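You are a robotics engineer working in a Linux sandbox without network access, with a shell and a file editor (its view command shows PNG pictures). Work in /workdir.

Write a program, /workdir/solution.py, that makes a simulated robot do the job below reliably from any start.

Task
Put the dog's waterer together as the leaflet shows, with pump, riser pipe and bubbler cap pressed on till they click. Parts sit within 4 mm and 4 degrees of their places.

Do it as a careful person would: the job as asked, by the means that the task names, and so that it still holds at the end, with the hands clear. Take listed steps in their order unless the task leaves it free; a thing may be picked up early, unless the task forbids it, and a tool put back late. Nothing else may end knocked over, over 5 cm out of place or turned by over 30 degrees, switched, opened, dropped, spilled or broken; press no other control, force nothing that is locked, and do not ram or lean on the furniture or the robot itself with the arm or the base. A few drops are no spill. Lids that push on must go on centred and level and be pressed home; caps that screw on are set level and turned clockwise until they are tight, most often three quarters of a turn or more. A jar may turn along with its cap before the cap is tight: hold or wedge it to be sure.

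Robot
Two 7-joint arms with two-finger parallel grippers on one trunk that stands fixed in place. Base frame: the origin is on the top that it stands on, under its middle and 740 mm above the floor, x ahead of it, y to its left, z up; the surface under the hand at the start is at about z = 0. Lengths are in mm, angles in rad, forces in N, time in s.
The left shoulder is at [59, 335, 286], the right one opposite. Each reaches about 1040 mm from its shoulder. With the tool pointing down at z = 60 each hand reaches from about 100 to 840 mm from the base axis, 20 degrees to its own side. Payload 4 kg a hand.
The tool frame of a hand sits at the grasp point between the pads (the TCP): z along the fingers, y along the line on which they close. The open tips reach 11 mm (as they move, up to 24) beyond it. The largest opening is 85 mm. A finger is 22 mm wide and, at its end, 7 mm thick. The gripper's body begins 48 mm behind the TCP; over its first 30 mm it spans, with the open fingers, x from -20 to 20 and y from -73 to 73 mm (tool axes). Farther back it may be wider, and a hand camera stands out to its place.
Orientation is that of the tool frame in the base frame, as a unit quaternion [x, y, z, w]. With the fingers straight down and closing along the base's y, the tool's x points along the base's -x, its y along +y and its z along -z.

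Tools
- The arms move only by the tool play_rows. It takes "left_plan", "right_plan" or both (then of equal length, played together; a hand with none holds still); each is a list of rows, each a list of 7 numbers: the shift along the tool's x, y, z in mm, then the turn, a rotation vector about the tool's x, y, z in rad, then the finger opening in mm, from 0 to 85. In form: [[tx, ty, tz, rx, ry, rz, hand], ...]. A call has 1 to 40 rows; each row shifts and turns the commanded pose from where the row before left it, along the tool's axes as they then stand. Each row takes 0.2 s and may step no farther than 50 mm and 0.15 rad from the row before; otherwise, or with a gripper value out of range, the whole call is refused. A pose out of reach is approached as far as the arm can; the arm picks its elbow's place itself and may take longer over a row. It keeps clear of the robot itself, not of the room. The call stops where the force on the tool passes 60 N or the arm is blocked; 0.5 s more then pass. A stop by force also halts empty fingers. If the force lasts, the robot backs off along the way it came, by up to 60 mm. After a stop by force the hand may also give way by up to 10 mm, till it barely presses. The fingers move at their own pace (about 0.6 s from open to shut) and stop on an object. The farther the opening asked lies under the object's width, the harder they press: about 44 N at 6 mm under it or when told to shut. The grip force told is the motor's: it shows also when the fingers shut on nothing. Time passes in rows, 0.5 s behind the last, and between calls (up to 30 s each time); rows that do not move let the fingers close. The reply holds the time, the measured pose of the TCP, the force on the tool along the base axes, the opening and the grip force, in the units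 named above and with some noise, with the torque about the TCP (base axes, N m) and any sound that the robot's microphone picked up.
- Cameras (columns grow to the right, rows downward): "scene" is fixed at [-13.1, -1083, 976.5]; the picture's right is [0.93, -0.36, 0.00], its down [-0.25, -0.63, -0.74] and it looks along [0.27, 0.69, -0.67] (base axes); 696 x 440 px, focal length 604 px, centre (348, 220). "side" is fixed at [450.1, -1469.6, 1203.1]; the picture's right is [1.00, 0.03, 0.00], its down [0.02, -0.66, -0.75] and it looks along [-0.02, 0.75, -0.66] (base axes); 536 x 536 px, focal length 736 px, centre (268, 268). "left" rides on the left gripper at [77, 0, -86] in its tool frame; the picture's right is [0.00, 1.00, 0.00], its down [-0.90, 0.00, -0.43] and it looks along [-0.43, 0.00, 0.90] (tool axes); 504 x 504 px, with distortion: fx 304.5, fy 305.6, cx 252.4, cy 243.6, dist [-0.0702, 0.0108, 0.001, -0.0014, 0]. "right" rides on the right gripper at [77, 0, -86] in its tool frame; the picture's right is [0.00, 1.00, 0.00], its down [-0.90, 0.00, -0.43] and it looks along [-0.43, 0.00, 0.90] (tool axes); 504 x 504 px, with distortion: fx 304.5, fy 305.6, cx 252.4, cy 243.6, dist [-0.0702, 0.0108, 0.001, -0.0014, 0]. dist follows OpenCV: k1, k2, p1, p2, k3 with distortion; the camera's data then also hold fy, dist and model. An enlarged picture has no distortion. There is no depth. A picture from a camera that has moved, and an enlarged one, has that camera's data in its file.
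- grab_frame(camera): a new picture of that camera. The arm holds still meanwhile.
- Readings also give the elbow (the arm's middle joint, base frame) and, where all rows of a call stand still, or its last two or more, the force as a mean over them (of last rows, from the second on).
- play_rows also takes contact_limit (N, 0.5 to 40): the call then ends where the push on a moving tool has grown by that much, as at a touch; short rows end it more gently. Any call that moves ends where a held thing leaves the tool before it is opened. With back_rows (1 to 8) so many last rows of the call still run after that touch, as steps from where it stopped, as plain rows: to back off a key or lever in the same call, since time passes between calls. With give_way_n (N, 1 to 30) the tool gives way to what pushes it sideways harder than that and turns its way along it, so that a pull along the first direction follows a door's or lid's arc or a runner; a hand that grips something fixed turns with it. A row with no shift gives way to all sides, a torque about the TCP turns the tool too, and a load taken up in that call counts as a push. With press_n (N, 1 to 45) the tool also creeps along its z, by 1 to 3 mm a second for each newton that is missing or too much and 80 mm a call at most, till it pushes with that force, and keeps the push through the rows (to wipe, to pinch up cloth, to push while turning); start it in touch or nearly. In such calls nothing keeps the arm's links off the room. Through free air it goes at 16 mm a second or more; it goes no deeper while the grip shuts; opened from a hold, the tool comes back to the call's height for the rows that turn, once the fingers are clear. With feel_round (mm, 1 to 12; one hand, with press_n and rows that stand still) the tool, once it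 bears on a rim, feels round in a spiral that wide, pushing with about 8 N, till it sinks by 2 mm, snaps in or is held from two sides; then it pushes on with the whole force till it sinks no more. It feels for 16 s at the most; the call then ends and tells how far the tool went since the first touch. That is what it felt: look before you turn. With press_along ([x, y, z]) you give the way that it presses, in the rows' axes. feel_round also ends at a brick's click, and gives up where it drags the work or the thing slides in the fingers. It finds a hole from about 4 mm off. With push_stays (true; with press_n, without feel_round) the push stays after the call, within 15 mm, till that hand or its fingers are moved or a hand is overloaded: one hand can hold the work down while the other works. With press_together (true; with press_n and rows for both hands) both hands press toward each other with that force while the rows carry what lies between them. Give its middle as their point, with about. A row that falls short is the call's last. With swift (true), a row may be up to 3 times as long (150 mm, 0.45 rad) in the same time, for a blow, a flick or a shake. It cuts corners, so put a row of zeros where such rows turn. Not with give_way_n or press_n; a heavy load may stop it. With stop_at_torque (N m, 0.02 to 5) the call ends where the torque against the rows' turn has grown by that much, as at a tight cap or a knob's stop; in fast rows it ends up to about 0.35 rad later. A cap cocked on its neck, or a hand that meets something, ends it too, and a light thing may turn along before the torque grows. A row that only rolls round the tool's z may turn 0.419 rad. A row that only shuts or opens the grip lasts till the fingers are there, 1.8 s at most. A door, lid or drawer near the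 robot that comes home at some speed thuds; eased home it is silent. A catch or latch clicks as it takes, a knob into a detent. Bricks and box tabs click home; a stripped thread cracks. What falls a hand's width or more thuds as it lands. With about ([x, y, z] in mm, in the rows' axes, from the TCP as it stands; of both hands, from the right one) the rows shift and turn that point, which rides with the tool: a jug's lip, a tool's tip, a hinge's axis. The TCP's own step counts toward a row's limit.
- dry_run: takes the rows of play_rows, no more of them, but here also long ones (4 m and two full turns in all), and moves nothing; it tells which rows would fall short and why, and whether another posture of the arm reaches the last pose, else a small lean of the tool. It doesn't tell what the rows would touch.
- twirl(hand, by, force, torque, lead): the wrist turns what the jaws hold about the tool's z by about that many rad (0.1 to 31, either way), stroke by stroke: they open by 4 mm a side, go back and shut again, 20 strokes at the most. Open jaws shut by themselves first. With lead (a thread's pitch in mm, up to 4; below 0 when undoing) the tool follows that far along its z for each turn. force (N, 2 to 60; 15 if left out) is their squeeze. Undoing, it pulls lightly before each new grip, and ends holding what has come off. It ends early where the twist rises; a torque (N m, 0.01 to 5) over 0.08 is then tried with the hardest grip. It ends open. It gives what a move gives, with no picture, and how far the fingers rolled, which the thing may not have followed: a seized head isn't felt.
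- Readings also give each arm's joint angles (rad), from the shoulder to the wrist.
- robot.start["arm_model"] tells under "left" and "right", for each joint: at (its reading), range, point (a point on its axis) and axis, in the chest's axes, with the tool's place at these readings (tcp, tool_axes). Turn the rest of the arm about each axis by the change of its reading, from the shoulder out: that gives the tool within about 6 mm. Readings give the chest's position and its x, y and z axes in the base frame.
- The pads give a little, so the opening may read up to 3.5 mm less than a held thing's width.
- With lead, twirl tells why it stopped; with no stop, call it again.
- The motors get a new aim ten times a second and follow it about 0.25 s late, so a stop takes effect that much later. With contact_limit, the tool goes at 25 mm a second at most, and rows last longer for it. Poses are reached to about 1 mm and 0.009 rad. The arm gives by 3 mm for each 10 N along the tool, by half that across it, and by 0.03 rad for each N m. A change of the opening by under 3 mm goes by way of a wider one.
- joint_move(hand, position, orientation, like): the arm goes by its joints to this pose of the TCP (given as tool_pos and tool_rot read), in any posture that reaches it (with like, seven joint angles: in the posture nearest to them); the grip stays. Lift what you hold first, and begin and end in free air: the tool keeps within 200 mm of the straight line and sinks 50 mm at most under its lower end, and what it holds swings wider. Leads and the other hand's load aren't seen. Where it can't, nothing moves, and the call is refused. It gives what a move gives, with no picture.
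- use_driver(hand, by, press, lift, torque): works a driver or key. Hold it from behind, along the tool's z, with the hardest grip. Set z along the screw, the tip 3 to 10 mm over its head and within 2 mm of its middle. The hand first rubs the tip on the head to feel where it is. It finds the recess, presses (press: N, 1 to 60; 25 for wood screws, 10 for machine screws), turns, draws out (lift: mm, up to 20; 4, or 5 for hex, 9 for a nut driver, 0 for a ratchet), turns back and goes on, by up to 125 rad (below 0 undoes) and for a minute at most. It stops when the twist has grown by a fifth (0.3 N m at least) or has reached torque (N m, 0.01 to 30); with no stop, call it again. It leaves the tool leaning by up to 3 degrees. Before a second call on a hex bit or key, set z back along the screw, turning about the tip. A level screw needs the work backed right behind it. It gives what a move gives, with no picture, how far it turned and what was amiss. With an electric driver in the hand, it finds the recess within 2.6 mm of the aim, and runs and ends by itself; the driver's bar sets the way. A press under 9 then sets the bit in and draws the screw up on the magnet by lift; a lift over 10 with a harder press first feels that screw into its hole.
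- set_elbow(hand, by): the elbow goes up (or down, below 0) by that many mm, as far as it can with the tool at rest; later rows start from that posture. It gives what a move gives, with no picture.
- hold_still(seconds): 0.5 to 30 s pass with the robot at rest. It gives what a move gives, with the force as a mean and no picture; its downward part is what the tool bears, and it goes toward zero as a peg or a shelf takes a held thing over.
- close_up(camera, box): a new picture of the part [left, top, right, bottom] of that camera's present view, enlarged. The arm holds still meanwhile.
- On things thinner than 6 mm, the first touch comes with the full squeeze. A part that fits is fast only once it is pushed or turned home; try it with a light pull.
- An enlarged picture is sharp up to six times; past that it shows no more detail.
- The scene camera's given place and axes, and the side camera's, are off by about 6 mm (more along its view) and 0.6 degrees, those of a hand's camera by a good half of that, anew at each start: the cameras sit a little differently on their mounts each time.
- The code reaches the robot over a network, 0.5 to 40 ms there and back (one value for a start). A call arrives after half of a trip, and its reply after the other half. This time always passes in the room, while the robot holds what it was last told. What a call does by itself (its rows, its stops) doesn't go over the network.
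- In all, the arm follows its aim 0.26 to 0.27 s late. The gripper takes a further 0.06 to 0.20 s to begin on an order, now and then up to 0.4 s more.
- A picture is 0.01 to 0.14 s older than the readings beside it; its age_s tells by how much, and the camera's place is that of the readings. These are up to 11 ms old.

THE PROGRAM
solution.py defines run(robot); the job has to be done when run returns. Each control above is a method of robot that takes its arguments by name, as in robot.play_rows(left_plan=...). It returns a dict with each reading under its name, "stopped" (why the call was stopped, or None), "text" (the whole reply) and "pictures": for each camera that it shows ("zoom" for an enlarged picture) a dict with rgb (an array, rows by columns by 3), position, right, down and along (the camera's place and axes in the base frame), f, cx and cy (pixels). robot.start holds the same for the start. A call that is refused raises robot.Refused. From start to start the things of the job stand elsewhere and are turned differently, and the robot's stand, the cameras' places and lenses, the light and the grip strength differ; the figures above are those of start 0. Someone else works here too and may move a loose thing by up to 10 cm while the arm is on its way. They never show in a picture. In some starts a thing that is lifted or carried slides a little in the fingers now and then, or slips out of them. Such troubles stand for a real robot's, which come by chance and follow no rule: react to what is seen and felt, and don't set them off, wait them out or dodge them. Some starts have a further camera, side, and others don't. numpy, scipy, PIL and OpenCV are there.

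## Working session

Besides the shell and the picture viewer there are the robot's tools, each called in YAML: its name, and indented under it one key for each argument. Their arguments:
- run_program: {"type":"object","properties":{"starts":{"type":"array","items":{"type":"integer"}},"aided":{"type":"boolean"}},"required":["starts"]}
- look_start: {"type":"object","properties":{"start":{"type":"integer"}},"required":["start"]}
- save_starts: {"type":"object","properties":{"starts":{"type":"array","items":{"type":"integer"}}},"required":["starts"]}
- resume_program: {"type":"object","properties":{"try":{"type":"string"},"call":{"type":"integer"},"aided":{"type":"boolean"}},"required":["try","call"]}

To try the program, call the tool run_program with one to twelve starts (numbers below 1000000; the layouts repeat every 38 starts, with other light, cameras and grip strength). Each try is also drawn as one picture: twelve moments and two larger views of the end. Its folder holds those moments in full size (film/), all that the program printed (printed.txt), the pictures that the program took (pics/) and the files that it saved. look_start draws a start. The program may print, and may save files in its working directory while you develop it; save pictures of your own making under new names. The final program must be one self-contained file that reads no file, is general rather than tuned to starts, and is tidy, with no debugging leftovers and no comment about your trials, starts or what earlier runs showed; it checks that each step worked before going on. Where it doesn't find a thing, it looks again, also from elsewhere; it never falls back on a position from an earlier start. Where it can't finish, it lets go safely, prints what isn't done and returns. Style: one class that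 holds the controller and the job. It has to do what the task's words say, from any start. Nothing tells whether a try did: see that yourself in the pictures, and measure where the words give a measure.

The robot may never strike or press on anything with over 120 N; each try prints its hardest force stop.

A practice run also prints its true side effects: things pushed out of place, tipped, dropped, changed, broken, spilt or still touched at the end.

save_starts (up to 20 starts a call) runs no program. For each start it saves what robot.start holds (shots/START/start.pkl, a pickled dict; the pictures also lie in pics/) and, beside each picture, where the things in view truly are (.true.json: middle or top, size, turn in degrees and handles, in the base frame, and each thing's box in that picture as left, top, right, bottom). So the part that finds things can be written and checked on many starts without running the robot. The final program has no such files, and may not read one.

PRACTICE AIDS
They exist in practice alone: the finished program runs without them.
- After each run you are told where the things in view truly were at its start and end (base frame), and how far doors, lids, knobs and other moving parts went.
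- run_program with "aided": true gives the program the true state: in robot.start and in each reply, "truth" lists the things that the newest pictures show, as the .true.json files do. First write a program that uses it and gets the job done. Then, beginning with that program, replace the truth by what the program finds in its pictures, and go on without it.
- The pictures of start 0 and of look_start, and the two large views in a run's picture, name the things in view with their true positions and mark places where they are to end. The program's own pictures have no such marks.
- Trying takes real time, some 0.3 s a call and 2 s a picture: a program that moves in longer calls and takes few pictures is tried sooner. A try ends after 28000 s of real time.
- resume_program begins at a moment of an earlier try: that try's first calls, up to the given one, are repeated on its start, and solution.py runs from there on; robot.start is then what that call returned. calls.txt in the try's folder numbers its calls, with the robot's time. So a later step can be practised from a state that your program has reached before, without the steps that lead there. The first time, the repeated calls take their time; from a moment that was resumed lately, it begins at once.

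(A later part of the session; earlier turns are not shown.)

run_program:
  starts: [355,361,363,364,365,366,367,368,369,370,371,372]

```text
start 355: the program ran to its end; ended at 401 s after 260 calls; force stops 0; side effects: none; picture: runs/047_start355/film.png
truly, at the start (base frame, mm): waterer basin middle [337.0, -64.0, 40.0], turned 3.0 degrees; foam ring middle [60.0, -428.0, 12.0], turned 156.0 degrees; filter tray middle [200.0, 178.0, 10.0], turned -87.0 degrees; carbon filter middle [408.0, 357.0, 9.0], turned 8.0 degrees; drinking dish middle [266.0, -309.0, 12.0], turned -101.0 degrees; waterer pump middle [307.0, -511.0, 21.0], turned -143.0 degrees; riser pipe middle [552.0, -272.0, 38.0], turned -44.0 degrees; bubbler cap middle [435.0, -323.0, 13.0], turned 43.0 degrees; dog waterer leaflet middle [623.0, -10.0, 133.0], turned -89.0 degrees
truly, at the end (base frame, mm): waterer basin middle [337.0, -64.0, 40.0], turned 3.0 degrees; foam ring middle [337.0, -64.0, 25.0], turned -55.0 degrees; filter tray middle [337.0, -65.0, 68.0], turned -97.0 degrees; carbon filter middle [337.0, -66.0, 70.0], turned -55.0 degrees; drinking dish middle [337.0, -63.0, 86.0], turned -61.0 degrees; waterer pump middle [337.0, -64.0, 29.0], turned -63.0 degrees; riser pipe middle [337.0, -64.0, 76.0], turned -4.0 degrees; bubbler cap middle [337.0, -64.0, 115.0], turned 83.0 degrees
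The waterer is put together.

start 361: the program ran to its end; ended at 406 s after 269 calls; force stops 0; side effects: none; picture: runs/047_start361/film.png
truly, at the start (base frame, mm): waterer basin middle [304.0, -21.0, 40.0], turned -86.0 degrees; foam ring middle [492.0, -259.0, 12.0], turned -148.0 degrees; filter tray middle [377.0, 191.0, 10.0], turned -85.0 degrees; carbon filter middle [613.0, 379.0, 9.0], turned -73.0 degrees; drinking dish middle [308.0, -286.0, 12.0], turned 170.0 degrees; waterer pump middle [312.0, -508.0, 21.0], turned -157.0 degrees; riser pipe middle [494.0, -66.0, 38.0], turned -108.0 degrees; bubbler cap middle [480.0, -130.0, 13.0], turned -15.0 degrees; dog waterer leaflet middle [669.0, 0.0, 133.0], turned -88.0 degrees
truly, at the end (base frame, mm): waterer basin middle [304.0, -21.0, 40.0], turned -85.0 degrees; foam ring middle [304.0, -20.0, 25.0], turned -108.0 degrees; filter tray middle [304.0, -21.0, 68.0], turned -115.0 degrees; carbon filter middle [304.0, -22.0, 70.0], turned -133.0 degrees; drinking dish middle [304.0, -21.0, 86.0], turned -150.0 degrees; waterer pump middle [304.0, -21.0, 29.0], turned -67.0 degrees; riser pipe middle [304.0, -21.0, 76.0], turned -88.0 degrees; bubbler cap middle [304.0, -21.0, 115.0], turned 15.0 degrees
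The dish: it is not where it was seen.
The waterer is put together.

start 363: the program ran to its end; ended at 411 s after 283 calls; force stops 0; side effects: none; picture: runs/047_start363/film.png
truly, at the start (base frame, mm): waterer basin middle [280.0, -132.0, 40.0], turned -172.0 degrees; foam ring middle [576.0, -360.0, 12.0], turned -36.0 degrees; filter tray middle [298.0, 86.0, 10.0], turned 92.0 degrees; carbon filter middle [305.0, 319.0, 9.0], turned -175.0 degrees; drinking dish middle [227.0, -372.0, 12.0], turned -177.0 degrees; waterer pump middle [320.0, -525.0, 21.0], turned -162.0 degrees; riser pipe middle [456.0, -131.0, 38.0], turned 137.0 degrees; bubbler cap middle [378.0, -294.0, 13.0], turned -65.0 degrees; dog waterer leaflet middle [613.0, 37.0, 133.0], turned -96.0 degrees
truly, at the end (base frame, mm): waterer basin middle [280.0, -132.0, 40.0], turned -172.0 degrees; foam ring middle [281.0, -133.0, 25.0], turned 14.0 degrees; filter tray middle [280.0, -132.0, 68.0], turned 72.0 degrees; carbon filter middle [279.0, -132.0, 70.0], turned 122.0 degrees; drinking dish middle [279.0, -132.0, 86.0], turned -118.0 degrees; waterer pump middle [280.0, -132.0, 29.0], turned -84.0 degrees; bubbler cap middle [280.0, -132.0, 115.0], turned -19.0 degrees; dog waterer leaflet middle [613.0, 37.0, 133.0], turned -96.0 degrees
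The filter: it is not between the fingers.
The waterer is put together.

start 364: the program ran to its end; ended at 378 s after 244 calls; force stops 0; side effects: none; picture: runs/047_start364/film.png
truly, at the start (base frame, mm): waterer basin middle [321.0, -28.0, 40.0], turned -84.0 degrees; foam ring middle [301.0, -446.0, 12.0], turned -130.0 degrees; filter tray middle [302.0, 242.0, 10.0], turned -167.0 degrees; carbon filter middle [544.0, 343.0, 9.0], turned -106.0 degrees; drinking dish middle [337.0, -266.0, 12.0], turned -88.0 degrees; waterer pump middle [533.0, -385.0, 21.0], turned 150.0 degrees; riser pipe middle [516.0, 110.0, 38.0], turned -138.0 degrees; bubbler cap middle [494.0, -202.0, 13.0], turned -153.0 degrees; dog waterer leaflet middle [653.0, 18.0, 133.0], turned -91.0 degrees
truly, at the end (base frame, mm): waterer basin middle [321.0, -28.0, 40.0], turned -84.0 degrees; foam ring middle [321.0, -29.0, 25.0], turned -60.0 degrees; filter tray middle [322.0, -29.0, 68.0], turned 163.0 degrees; carbon filter middle [322.0, -30.0, 70.0], turned -166.0 degrees; drinking dish middle [322.0, -29.0, 86.0], turned -48.0 degrees; waterer pump middle [321.0, -28.0, 29.0], turned -150.0 degrees; riser pipe middle [321.0, -28.0, 76.0], turned -168.0 degrees; bubbler cap middle [321.0, -28.0, 115.0], turned -114.0 degrees
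The waterer is put together.

start 365: the program ran to its end; ended at 492 s after 320 calls; force stops 0; side effects: none; picture: runs/047_start365/film.png
truly, at the start (base frame, mm): waterer basin middle [213.0, 10.0, 40.0], turned 3.0 degrees; foam ring middle [410.0, -325.0, 12.0], turned -60.0 degrees; filter tray middle [213.0, 234.0, 10.0], turned -88.0 degrees; carbon filter middle [449.0, 467.0, 9.0], turned -54.0 degrees; drinking dish middle [211.0, -211.0, 12.0], turned -89.0 degrees; waterer pump middle [531.0, -177.0, 21.0], turned -19.0 degrees; riser pipe middle [451.0, 208.0, 38.0], turned -144.0 degrees; bubbler cap middle [414.0, -414.0, 13.0], turned 58.0 degrees; dog waterer leaflet middle [610.0, 91.0, 133.0], turned -91.0 degrees
truly, at the end (base frame, mm): waterer basin middle [213.0, 10.0, 40.0], turned 3.0 degrees; foam ring middle [214.0, 10.0, 25.0], turned 0.0 degrees; filter tray middle [214.0, 11.0, 68.0], turned -127.0 degrees; carbon filter middle [214.0, 11.0, 70.0], turned -135.0 degrees; drinking dish middle [213.0, 10.0, 86.0], turned -59.0 degrees; waterer pump middle [213.0, 10.0, 29.0], turned 31.0 degrees; riser pipe middle [213.0, 10.0, 76.0], turned 165.0 degrees; bubbler cap middle [213.0, 10.0, 115.0], turned 139.0 degrees; dog waterer leaflet middle [610.0, 91.0, 133.0], turned -91.0 degrees
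The filter: it is not where it was seen.
The filter: the left hand was stopped: stopped in row 8 (left hand): the held thing left the tool; the commanded pose is now the measured one.
The waterer is put together.

start 366: the program ran to its end; ended at 425 s after 279 calls; force stops 0; side effects: none; picture: runs/047_start366/film.png
truly, at the start (base frame, mm): waterer basin middle [368.0, -10.0, 40.0], turned -90.0 degrees; foam ring middle [209.0, -431.0, 12.0], turned -113.0 degrees; filter tray middle [262.0, 211.0, 10.0], turned -86.0 degrees; carbon filter middle [500.0, 424.0, 9.0], turned 174.0 degrees; drinking dish middle [348.0, -255.0, 12.0], turned -91.0 degrees; waterer pump middle [302.0, -490.0, 21.0], turned -143.0 degrees; riser pipe middle [161.0, -67.0, 38.0], turned 123.0 degrees; bubbler cap middle [523.0, -303.0, 13.0], turned -122.0 degrees; dog waterer leaflet middle [635.0, 72.0, 133.0], turned -94.0 degrees
truly, at the end (base frame, mm): waterer basin middle [368.0, -11.0, 40.0], turned -90.0 degrees; foam ring middle [368.0, -10.0, 25.0], turned -35.0 degrees; filter tray middle [367.0, -11.0, 68.0], turned -106.0 degrees; carbon filter middle [366.0, -11.0, 70.0], turned 121.0 degrees; drinking dish middle [368.0, -10.0, 86.0], turned -66.0 degrees; waterer pump middle [368.0, -11.0, 29.0], turned -63.0 degrees; riser pipe middle [368.0, -11.0, 76.0], turned 103.0 degrees; bubbler cap middle [368.0, -11.0, 115.0], turned -84.0 degrees; dog waterer leaflet middle [635.0, 72.0, 133.0], turned -94.0 degrees
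The dish: it is not between the fingers.
The waterer is put together.

start 367: the program ran to its end; ended at 410 s after 254 calls; force stops 0; side effects: none; picture: runs/047_start367/film.png
truly, at the start (base frame, mm): waterer basin middle [276.0, -73.0, 40.0], turned -102.0 degrees; foam ring middle [490.0, -342.0, 12.0], turned -143.0 degrees; filter tray middle [129.0, 154.0, 10.0], turned 94.0 degrees; carbon filter middle [380.0, 257.0, 9.0], turned -16.0 degrees; drinking dish middle [290.0, -315.0, 12.0], turned 79.0 degrees; waterer pump middle [178.0, -525.0, 21.0], turned -138.0 degrees; riser pipe middle [330.0, -559.0, 38.0], turned 114.0 degrees; bubbler cap middle [444.0, -514.0, 13.0], turned -17.0 degrees; dog waterer leaflet middle [606.0, -38.0, 133.0], turned -92.0 degrees
truly, at the end (base frame, mm): waterer basin middle [276.0, -73.0, 40.0], turned -102.0 degrees; foam ring middle [276.0, -72.0, 25.0], turned -85.0 degrees; filter tray middle [276.0, -72.0, 68.0], turned 94.0 degrees; carbon filter middle [276.0, -72.0, 70.0], turned -66.0 degrees; drinking dish middle [277.0, -73.0, 86.0], turned 118.0 degrees; waterer pump middle [276.0, -73.0, 29.0], turned -27.0 degrees; riser pipe middle [276.0, -73.0, 76.0], turned -156.0 degrees; bubbler cap middle [276.0, -73.0, 115.0], turned 63.0 degrees
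The waterer is put together.

start 368: the program ran to its end; ended at 422 s after 270 calls; force stops 0; side effects: none; picture: runs/047_start368/film.png
truly, at the start (base frame, mm): waterer basin middle [350.0, -30.0, 40.0], turned -90.0 degrees; foam ring middle [236.0, -489.0, 12.0], turned -16.0 degrees; filter tray middle [433.0, 187.0, 10.0], turned -100.0 degrees; carbon filter middle [568.0, 421.0, 9.0], turned 150.0 degrees; drinking dish middle [221.0, -254.0, 12.0], turned -1.0 degrees; waterer pump middle [419.0, -387.0, 21.0], turned -145.0 degrees; riser pipe middle [524.0, -341.0, 38.0], turned -115.0 degrees; bubbler cap middle [597.0, -261.0, 13.0], turned 173.0 degrees; dog waterer leaflet middle [662.0, 40.0, 133.0], turned -91.0 degrees
truly, at the end (base frame, mm): waterer basin middle [350.0, -30.0, 40.0], turned -90.0 degrees; foam ring middle [350.0, -30.0, 25.0], turned 75.0 degrees; filter tray middle [350.0, -31.0, 68.0], turned -130.0 degrees; carbon filter middle [350.0, -31.0, 70.0], turned 91.0 degrees; drinking dish middle [350.0, -31.0, 86.0], turned 24.0 degrees; waterer pump middle [350.0, -30.0, 29.0], turned -94.0 degrees; riser pipe middle [350.0, -30.0, 76.0], turned -76.0 degrees; bubbler cap middle [350.0, -30.0, 115.0], turned -147.0 degrees
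The pipe: it is not between the fingers.
The waterer is put together.

start 369: the program ran to its end; ended at 412 s after 276 calls; force stops 0; side effects: none; picture: runs/047_start369/film.png
truly, at the start (base frame, mm): waterer basin middle [231.0, -136.0, 40.0], turned -95.0 degrees; foam ring middle [499.0, -426.0, 12.0], turned 176.0 degrees; filter tray middle [174.0, 118.0, 10.0], turned -3.0 degrees; carbon filter middle [392.0, 314.0, 9.0], turned 103.0 degrees; drinking dish middle [218.0, -361.0, 12.0], turned -89.0 degrees; waterer pump middle [409.0, -538.0, 21.0], turned 81.0 degrees; riser pipe middle [426.0, -305.0, 38.0], turned 46.0 degrees; bubbler cap middle [50.0, -506.0, 13.0], turned 98.0 degrees; dog waterer leaflet middle [536.0, -47.0, 133.0], turned -86.0 degrees
truly, at the end (base frame, mm): waterer basin middle [231.0, -136.0, 40.0], turned -95.0 degrees; foam ring middle [231.0, -137.0, 25.0], turned -113.0 degrees; filter tray middle [231.0, -136.0, 68.0], turned -2.0 degrees; carbon filter middle [231.0, -136.0, 70.0], turned 33.0 degrees; drinking dish middle [232.0, -137.0, 86.0], turned -28.0 degrees; waterer pump middle [231.0, -136.0, 29.0], turned 160.0 degrees; riser pipe middle [231.0, -136.0, 76.0], turned 85.0 degrees; bubbler cap middle [231.0, -136.0, 115.0], turned -112.0 degrees; dog waterer leaflet middle [536.0, -47.0, 133.0], turned -86.0 degrees
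The tray: it is not where it was seen.
The waterer is put together.

start 370: the program ran to its end; ended at 389 s after 245 calls; force stops 0; side effects: none; picture: runs/047_start370/film.png
truly, at the start (base frame, mm): waterer basin middle [238.0, -75.0, 40.0], turned -95.0 degrees; foam ring middle [313.0, -510.0, 12.0], turned -131.0 degrees; filter tray middle [186.0, 144.0, 10.0], turned -87.0 degrees; carbon filter middle [462.0, 301.0, 9.0], turned 74.0 degrees; drinking dish middle [251.0, -323.0, 12.0], turned -75.0 degrees; waterer pump middle [217.0, -546.0, 21.0], turned 31.0 degrees; riser pipe middle [502.0, -474.0, 38.0], turned 91.0 degrees; bubbler cap middle [450.0, -335.0, 13.0], turned -112.0 degrees; dog waterer leaflet middle [534.0, -54.0, 133.0], turned -80.0 degrees
truly, at the end (base frame, mm): waterer basin middle [238.0, -76.0, 40.0], turned -95.0 degrees; foam ring middle [237.0, -76.0, 25.0], turned -42.0 degrees; filter tray middle [238.0, -75.0, 68.0], turned -97.0 degrees; carbon filter middle [237.0, -76.0, 70.0], turned 14.0 degrees; drinking dish middle [238.0, -75.0, 86.0], turned -15.0 degrees; waterer pump middle [238.0, -76.0, 29.0], turned 141.0 degrees; riser pipe middle [238.0, -76.0, 76.0], turned 162.0 degrees; bubbler cap middle [238.0, -76.0, 115.0], turned -52.0 degrees; dog waterer leaflet middle [534.0, -54.0, 133.0], turned -80.0 degrees
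The waterer is put together.

start 371: the program ran to its end; ended at 449 s after 267 calls; force stops 0; side effects: none; picture: runs/047_start371/film.png
truly, at the start (base frame, mm): waterer basin middle [358.0, 17.0, 40.0], turned 95.0 degrees; foam ring middle [661.0, -230.0, 12.0], turned -119.0 degrees; filter tray middle [296.0, 318.0, 10.0], turned 5.0 degrees; carbon filter middle [558.0, 470.0, 9.0], turned 175.0 degrees; drinking dish middle [272.0, -218.0, 12.0], turned -4.0 degrees; waterer pump middle [354.0, -376.0, 21.0], turned 175.0 degrees; riser pipe middle [447.0, -253.0, 38.0], turned -144.0 degrees; bubbler cap middle [522.0, -187.0, 13.0], turned 168.0 degrees; dog waterer leaflet middle [599.0, 110.0, 133.0], turned -92.0 degrees
truly, at the end (base frame, mm): waterer basin middle [358.0, 17.0, 40.0], turned 95.0 degrees; foam ring middle [358.0, 17.0, 25.0], turned -78.0 degrees; filter tray middle [358.0, 17.0, 68.0], turned -35.0 degrees; carbon filter middle [358.0, 16.0, 70.0], turned 115.0 degrees; drinking dish middle [358.0, 17.0, 86.0], turned 15.0 degrees; waterer pump middle [358.0, 17.0, 29.0], turned -125.0 degrees; riser pipe middle [358.0, 17.0, 76.0], turned -105.0 degrees; bubbler cap middle [358.0, 17.0, 115.0], turned -162.0 degrees; dog waterer leaflet middle [599.0, 110.0, 133.0], turned -92.0 degrees
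The waterer is put together.

start 372: the program ran to its end; ended at 429 s after 263 calls; force stops 0; side effects: none; picture: runs/047_start372/film.png
truly, at the start (base frame, mm): waterer basin middle [314.0, -61.0, 40.0], turned -70.0 degrees; foam ring middle [184.0, -458.0, 12.0], turned -104.0 degrees; filter tray middle [263.0, 187.0, 10.0], turned -92.0 degrees; carbon filter middle [402.0, 418.0, 9.0], turned -100.0 degrees; drinking dish middle [525.0, -373.0, 12.0], turned -118.0 degrees; waterer pump middle [350.0, -495.0, 21.0], turned 32.0 degrees; riser pipe middle [391.0, 199.0, 38.0], turned -28.0 degrees; bubbler cap middle [151.0, -344.0, 13.0], turned -161.0 degrees; dog waterer leaflet middle [624.0, 40.0, 133.0], turned -90.0 degrees
truly, at the end (base frame, mm): waterer basin middle [314.0, -61.0, 40.0], turned -70.0 degrees; foam ring middle [314.0, -61.0, 25.0], turned -4.0 degrees; filter tray middle [314.0, -62.0, 68.0], turned -112.0 degrees; carbon filter middle [314.0, -62.0, 70.0], turned -170.0 degrees; drinking dish middle [313.0, -61.0, 86.0], turned -67.0 degrees; waterer pump middle [314.0, -61.0, 29.0], turned 112.0 degrees; riser pipe middle [314.0, -61.0, 76.0], turned -68.0 degrees; bubbler cap middle [314.0, -61.0, 115.0], turned -101.0 degrees; dog waterer leaflet middle [624.0, 40.0, 133.0], turned -90.0 degrees
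The waterer is put together.
```

View /workdir/runs/047_start363/film.png

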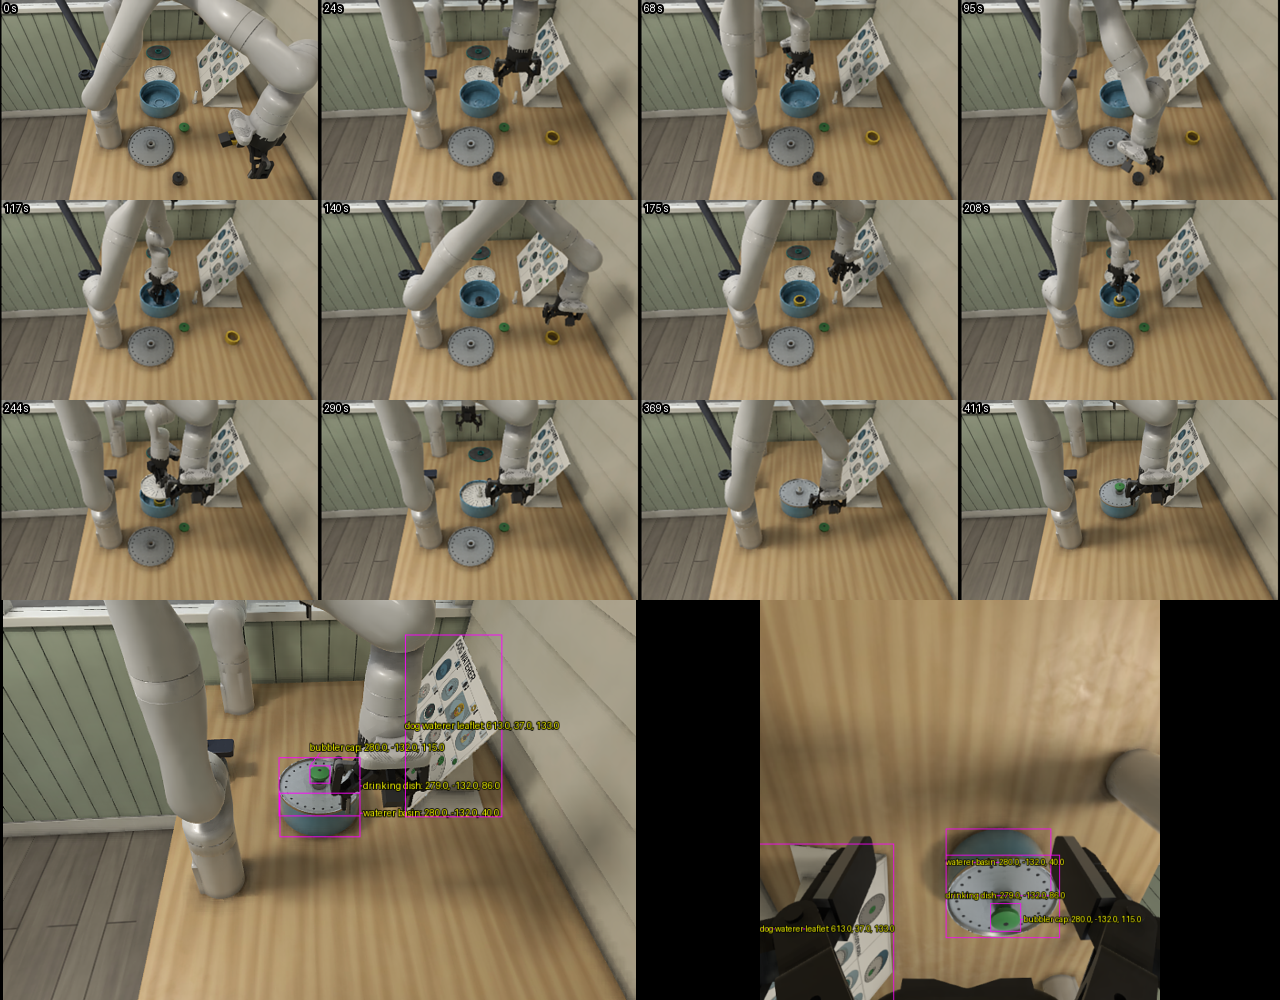

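```bash
cd /workdir && ls runs/047_start363 runs/047_start363/film | head -40; head -c 1500 runs/047_start363/calls.txt; for r in runs/047_*; do echo $r $(grep -o -i -E "snap|thud|pop\b|crack" $r/calls.txt | sort | uniq -c | tr '\n' ' '); done
```

```text
runs/047_start363:
calls.txt
film
film.png
pics
printed.txt
solution.py

runs/047_start363/film:
00_0s.png
01_24s.png
02_68s.png
03_95s.png
04_117s.png
05_140s.png
06_175s.png
07_208s.png
08_244s.png
09_290s.png
10_369s.png
11_411s.png
1 1.4 s play_rows
2 3.3 s play_rows
3 7.3 s joint_move
4 8.1 s play_rows
5 8.1 s grab_frame
6 10.4 s joint_move
7 12.7 s joint_move
8 13.5 s play_rows
9 13.5 s grab_frame
10 24.3 s joint_move
11 25.1 s play_rows
12 25.1 s grab_frame
13 35.7 s joint_move
14 38.5 s joint_move
15 39.2 s play_rows
16 39.2 s close_up
17 49.0 s joint_move
18 49.7 s play_rows
19 49.8 s close_up
20 51.3 s play_rows
21 52.0 s play_rows
22 52.1 s close_up
23 53.6 s play_rows
24 54.4 s play_rows
25 54.4 s close_up
26 59.1 s joint_move
27 68.1 s joint_move
28 68.8 s play_rows
29 68.8 s close_up
30 78.6 s joint_move
31 79.4 s play_rows
32 79.4 s close_up
33 81.7 s play_rows
34 82.4 s play_rows
35 82.4 s close_up
36 84.8 s play_rows
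37 85.5 s play_rows
38 85.5 s close_up
39 94.6 s joint_move
40 95.9 s play_rows
41 96.7 s play_rows
42 96.7 s close_up
43 97.8 s play_rows
44 100.7 s play_rows
45 101.4 s play_rows
46 101.4 s close_up
47 102.3 s play_rows
48 103.7 s play_rows
49 105.7 s play_rows
50 110.6 s play_rows
51 111.3 s play_rows
52 111.4 s grab_frame
53 112.1 s play_rows
54 112.1 s close_up
55 113.2 s play_rows
56 116.5 s play_rows
57 117.3 s play_rows
58 118.8 s play_rows
59 119.9 s play_rows
60 121.5 s play_rows
61 123.0 s play_rows
62 124.6 s play_rows
63 126.1 s play_rows
64 127.7 s play_rows
65 129.2 s play_rows
66 132.3 s play_rows
67 133.7 s play_rows
68 134.4 s play_rows
69 134.4 s close_up
70 137.8 s joint_move
71 139.9 s play_rows
72 140.7 s play_rows
73 140.7 s close_up
74 142.1 s play_rows
runs/047_start355
runs/047_start361
runs/047_start363
runs/047_start364
runs/047_start365
runs/047_start366
runs/047_start367
runs/047_start368
runs/047_start369
runs/047_start370
runs/047_start371
runs/047_start372
```

```bash
cd /workdir && cat strip.py; for s in 361 363 365 366 368 369; do echo $s; cat runs/047_start$s/printed.txt; ls runs/047_start$s/pics | grep png | tr '\n' ' ' | sed 's/.png//g'; echo; done
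```

```text
import sys,glob,cv2,numpy as np
def strip(run,lo,hi,out='v/a.png',size=220,cols=8):
    fs=[f for f in sorted(glob.glob(f'runs/{run}/pics/*.png')) if lo<=int(f.split('/')[-1][:3])<=hi]
    a=[]
    for f in fs:
        x=cv2.resize(cv2.imread(f),(size,size),interpolation=cv2.INTER_AREA); cv2.putText(x,f.split('/')[-1][:-4],(4,14),0,.5,(0,0,255),1); a.append(x)
    while len(a)%cols: a.append(a[0]*0)
    cv2.imwrite(out,np.vstack([np.hstack(a[i:i+cols]) for i in range(0,len(a),cols)]))
if __name__=='__main__': strip(sys.argv[1],int(sys.argv[2]),int(sys.argv[3]),size=int(sys.argv[4]) if sys.argv[4:] else 220,cols=int(sys.argv[5]) if sys.argv[5:] else 8)
361
The dish: it is not where it was seen.
The waterer is put together.
000_left 000_right 000_scene 000_side 006_left 010_right 014_right 019_zoom 023_zoom 026_zoom 030_zoom 035_zoom 039_zoom 042_zoom 046_zoom 051_zoom 056_zoom 062_right 064_zoom 081_zoom 085_zoom 090_zoom 098_right 100_zoom 111_zoom 115_zoom 120_zoom 130_right 132_zoom 146_zoom 152_zoom 156_zoom 162_left 164_zoom 176_zoom 181_zoom 185_zoom 191_left 193_zoom 203_zoom 208_zoom 213_zoom 219_right 223_right 225_zoom 228_right 231_zoom 235_zoom 239_zoom 247_right 249_zoom 263_zoom 267_zoom 271_zoom 281_right 283_zoom 302_zoom 
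363
The filter: it is not between the fingers.
The waterer is put together.
000_left 000_right 000_scene 000_side 006_left 011_right 015_right 020_zoom 024_zoom 027_zoom 031_zoom 036_zoom 040_zoom 043_zoom 047_zoom 052_zoom 057_zoom 064_right 066_zoom 084_zoom 089_zoom 093_zoom 103_right 105_zoom 115_zoom 120_zoom 124_zoom 133_right 135_zoom 160_zoom 165_zoom 170_zoom 176_left 178_zoom 188_zoom 193_zoom 197_zoom 210_left 214_left 216_zoom 219_left 222_zoom 226_zoom 230_zoom 237_left 239_zoom 249_zoom 255_zoom 259_zoom 269_right 271_zoom 281_zoom 286_zoom 290_zoom 296_right 298_zoom 316_zoom 
365
The filter: it is not where it was seen.
The filter: the left hand was stopped: stopped in row 8 (left hand): the held thing left the tool; the commanded pose is now the measured one.
The waterer is put together.
000_left 000_right 000_scene 000_side 010_left 013_right 017_right 020_right 024_left 028_right 032_left 038_zoom 042_zoom 045_zoom 049_zoom 054_zoom 058_zoom 061_zoom 064_zoom 070_zoom 075_zoom 082_right 084_zoom 103_zoom 108_zoom 112_zoom 120_right 122_zoom 137_zoom 142_zoom 147_zoom 156_left 159_zoom 173_zoom 177_zoom 181_zoom 191_left 193_zoom 203_zoom 208_zoom 212_zoom 220_left 224_left 226_zoom 229_left 231_zoom 235_zoom 240_zoom 248_left 252_left 254_zoom 258_left 260_zoom 264_zoom 269_zoom 276_left 278_zoom 291_zoom 297_zoom 301_zoom 308_right 310_zoom 320_zoom 324_zoom 328_zoom 336_right 338_zoom 355_zoom 
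366
The dish: it is not between the fingers.
The waterer is put together.
000_left 000_right 000_scene 000_side 006_left 010_right 014_right 019_zoom 023_zoom 026_zoom 030_zoom 035_zoom 039_zoom 042_zoom 046_zoom 051_zoom 056_zoom 063_right 065_zoom 084_zoom 089_zoom 093_zoom 101_right 103_zoom 119_zoom 123_zoom 128_zoom 138_right 140_zoom 157_zoom 163_zoom 167_zoom 174_left 176_zoom 187_zoom 192_zoom 196_zoom 205_left 207_zoom 216_zoom 222_zoom 226_zoom 236_right 240_right 242_zoom 245_right 247_zoom 251_zoom 256_zoom 263_right 265_zoom 276_zoom 280_zoom 284_zoom 293_right 295_zoom 312_zoom 
368
The pipe: it is not between the fingers.
The waterer is put together.
000_left 000_right 000_scene 000_side 006_left 010_right 014_right 019_zoom 023_zoom 026_zoom 030_zoom 035_zoom 039_zoom 042_zoom 046_zoom 051_zoom 056_zoom 063_right 065_zoom 082_zoom 087_zoom 091_zoom 099_right 101_zoom 112_zoom 117_zoom 121_zoom 133_right 137_right 139_zoom 142_right 144_zoom 149_zoom 153_zoom 160_right 162_zoom 176_zoom 182_zoom 186_zoom 191_left 194_zoom 206_zoom 210_zoom 215_zoom 221_left 223_zoom 237_zoom 243_zoom 247_zoom 253_right 255_zoom 265_zoom 271_zoom 275_zoom 282_right 284_zoom 304_zoom 
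369
The tray: it is not where it was seen.
The waterer is put together.
000_left 000_right 000_scene 000_side 006_left 011_right 015_right 020_zoom 024_zoom 027_zoom 031_zoom 036_zoom 040_zoom 043_zoom 047_zoom 052_zoom 057_zoom 067_right 069_zoom 085_zoom 089_zoom 094_zoom 102_right 104_zoom 116_zoom 121_zoom 125_zoom 131_right 133_zoom 148_zoom 154_zoom 158_zoom 165_left 170_left 172_zoom 175_left 177_zoom 182_zoom 186_zoom 194_left 196_zoom 210_zoom 214_zoom 219_zoom 225_left 227_zoom 240_zoom 246_zoom 250_zoom 257_right 259_zoom 271_zoom 276_zoom 280_zoom 288_right 290_zoom 311_zoom 
```

```bash
cd /workdir && python - <<'EOF'
import cv2,numpy as np,glob
sel={361:[208,213,219,223,225,231],363:[193,197,210,214,216,222],365:[212,220,226,240,248,254],366:[222,226,236,240,242,247],368:[117,121,133,137,139,144],369:[154,158,165,170,172,177]}
rows=[]
for s,ns in sel.items():
    r=[]
    for n in ns:
        f=glob.glob(f'runs/047_start{s}/pics/{n:03d}_*.png')[0]
        x=cv2.resize(cv2.imread(f),(230,230),interpolation=cv2.INTER_AREA); cv2.putText(x,f'{s}:{n}',(4,14),0,.5,(0,0,255),1); r.append(x)
    rows.append(np.hstack(r))
cv2.imwrite('v/a.png',np.vstack(rows))
EOF
```

```text
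(no output)
```

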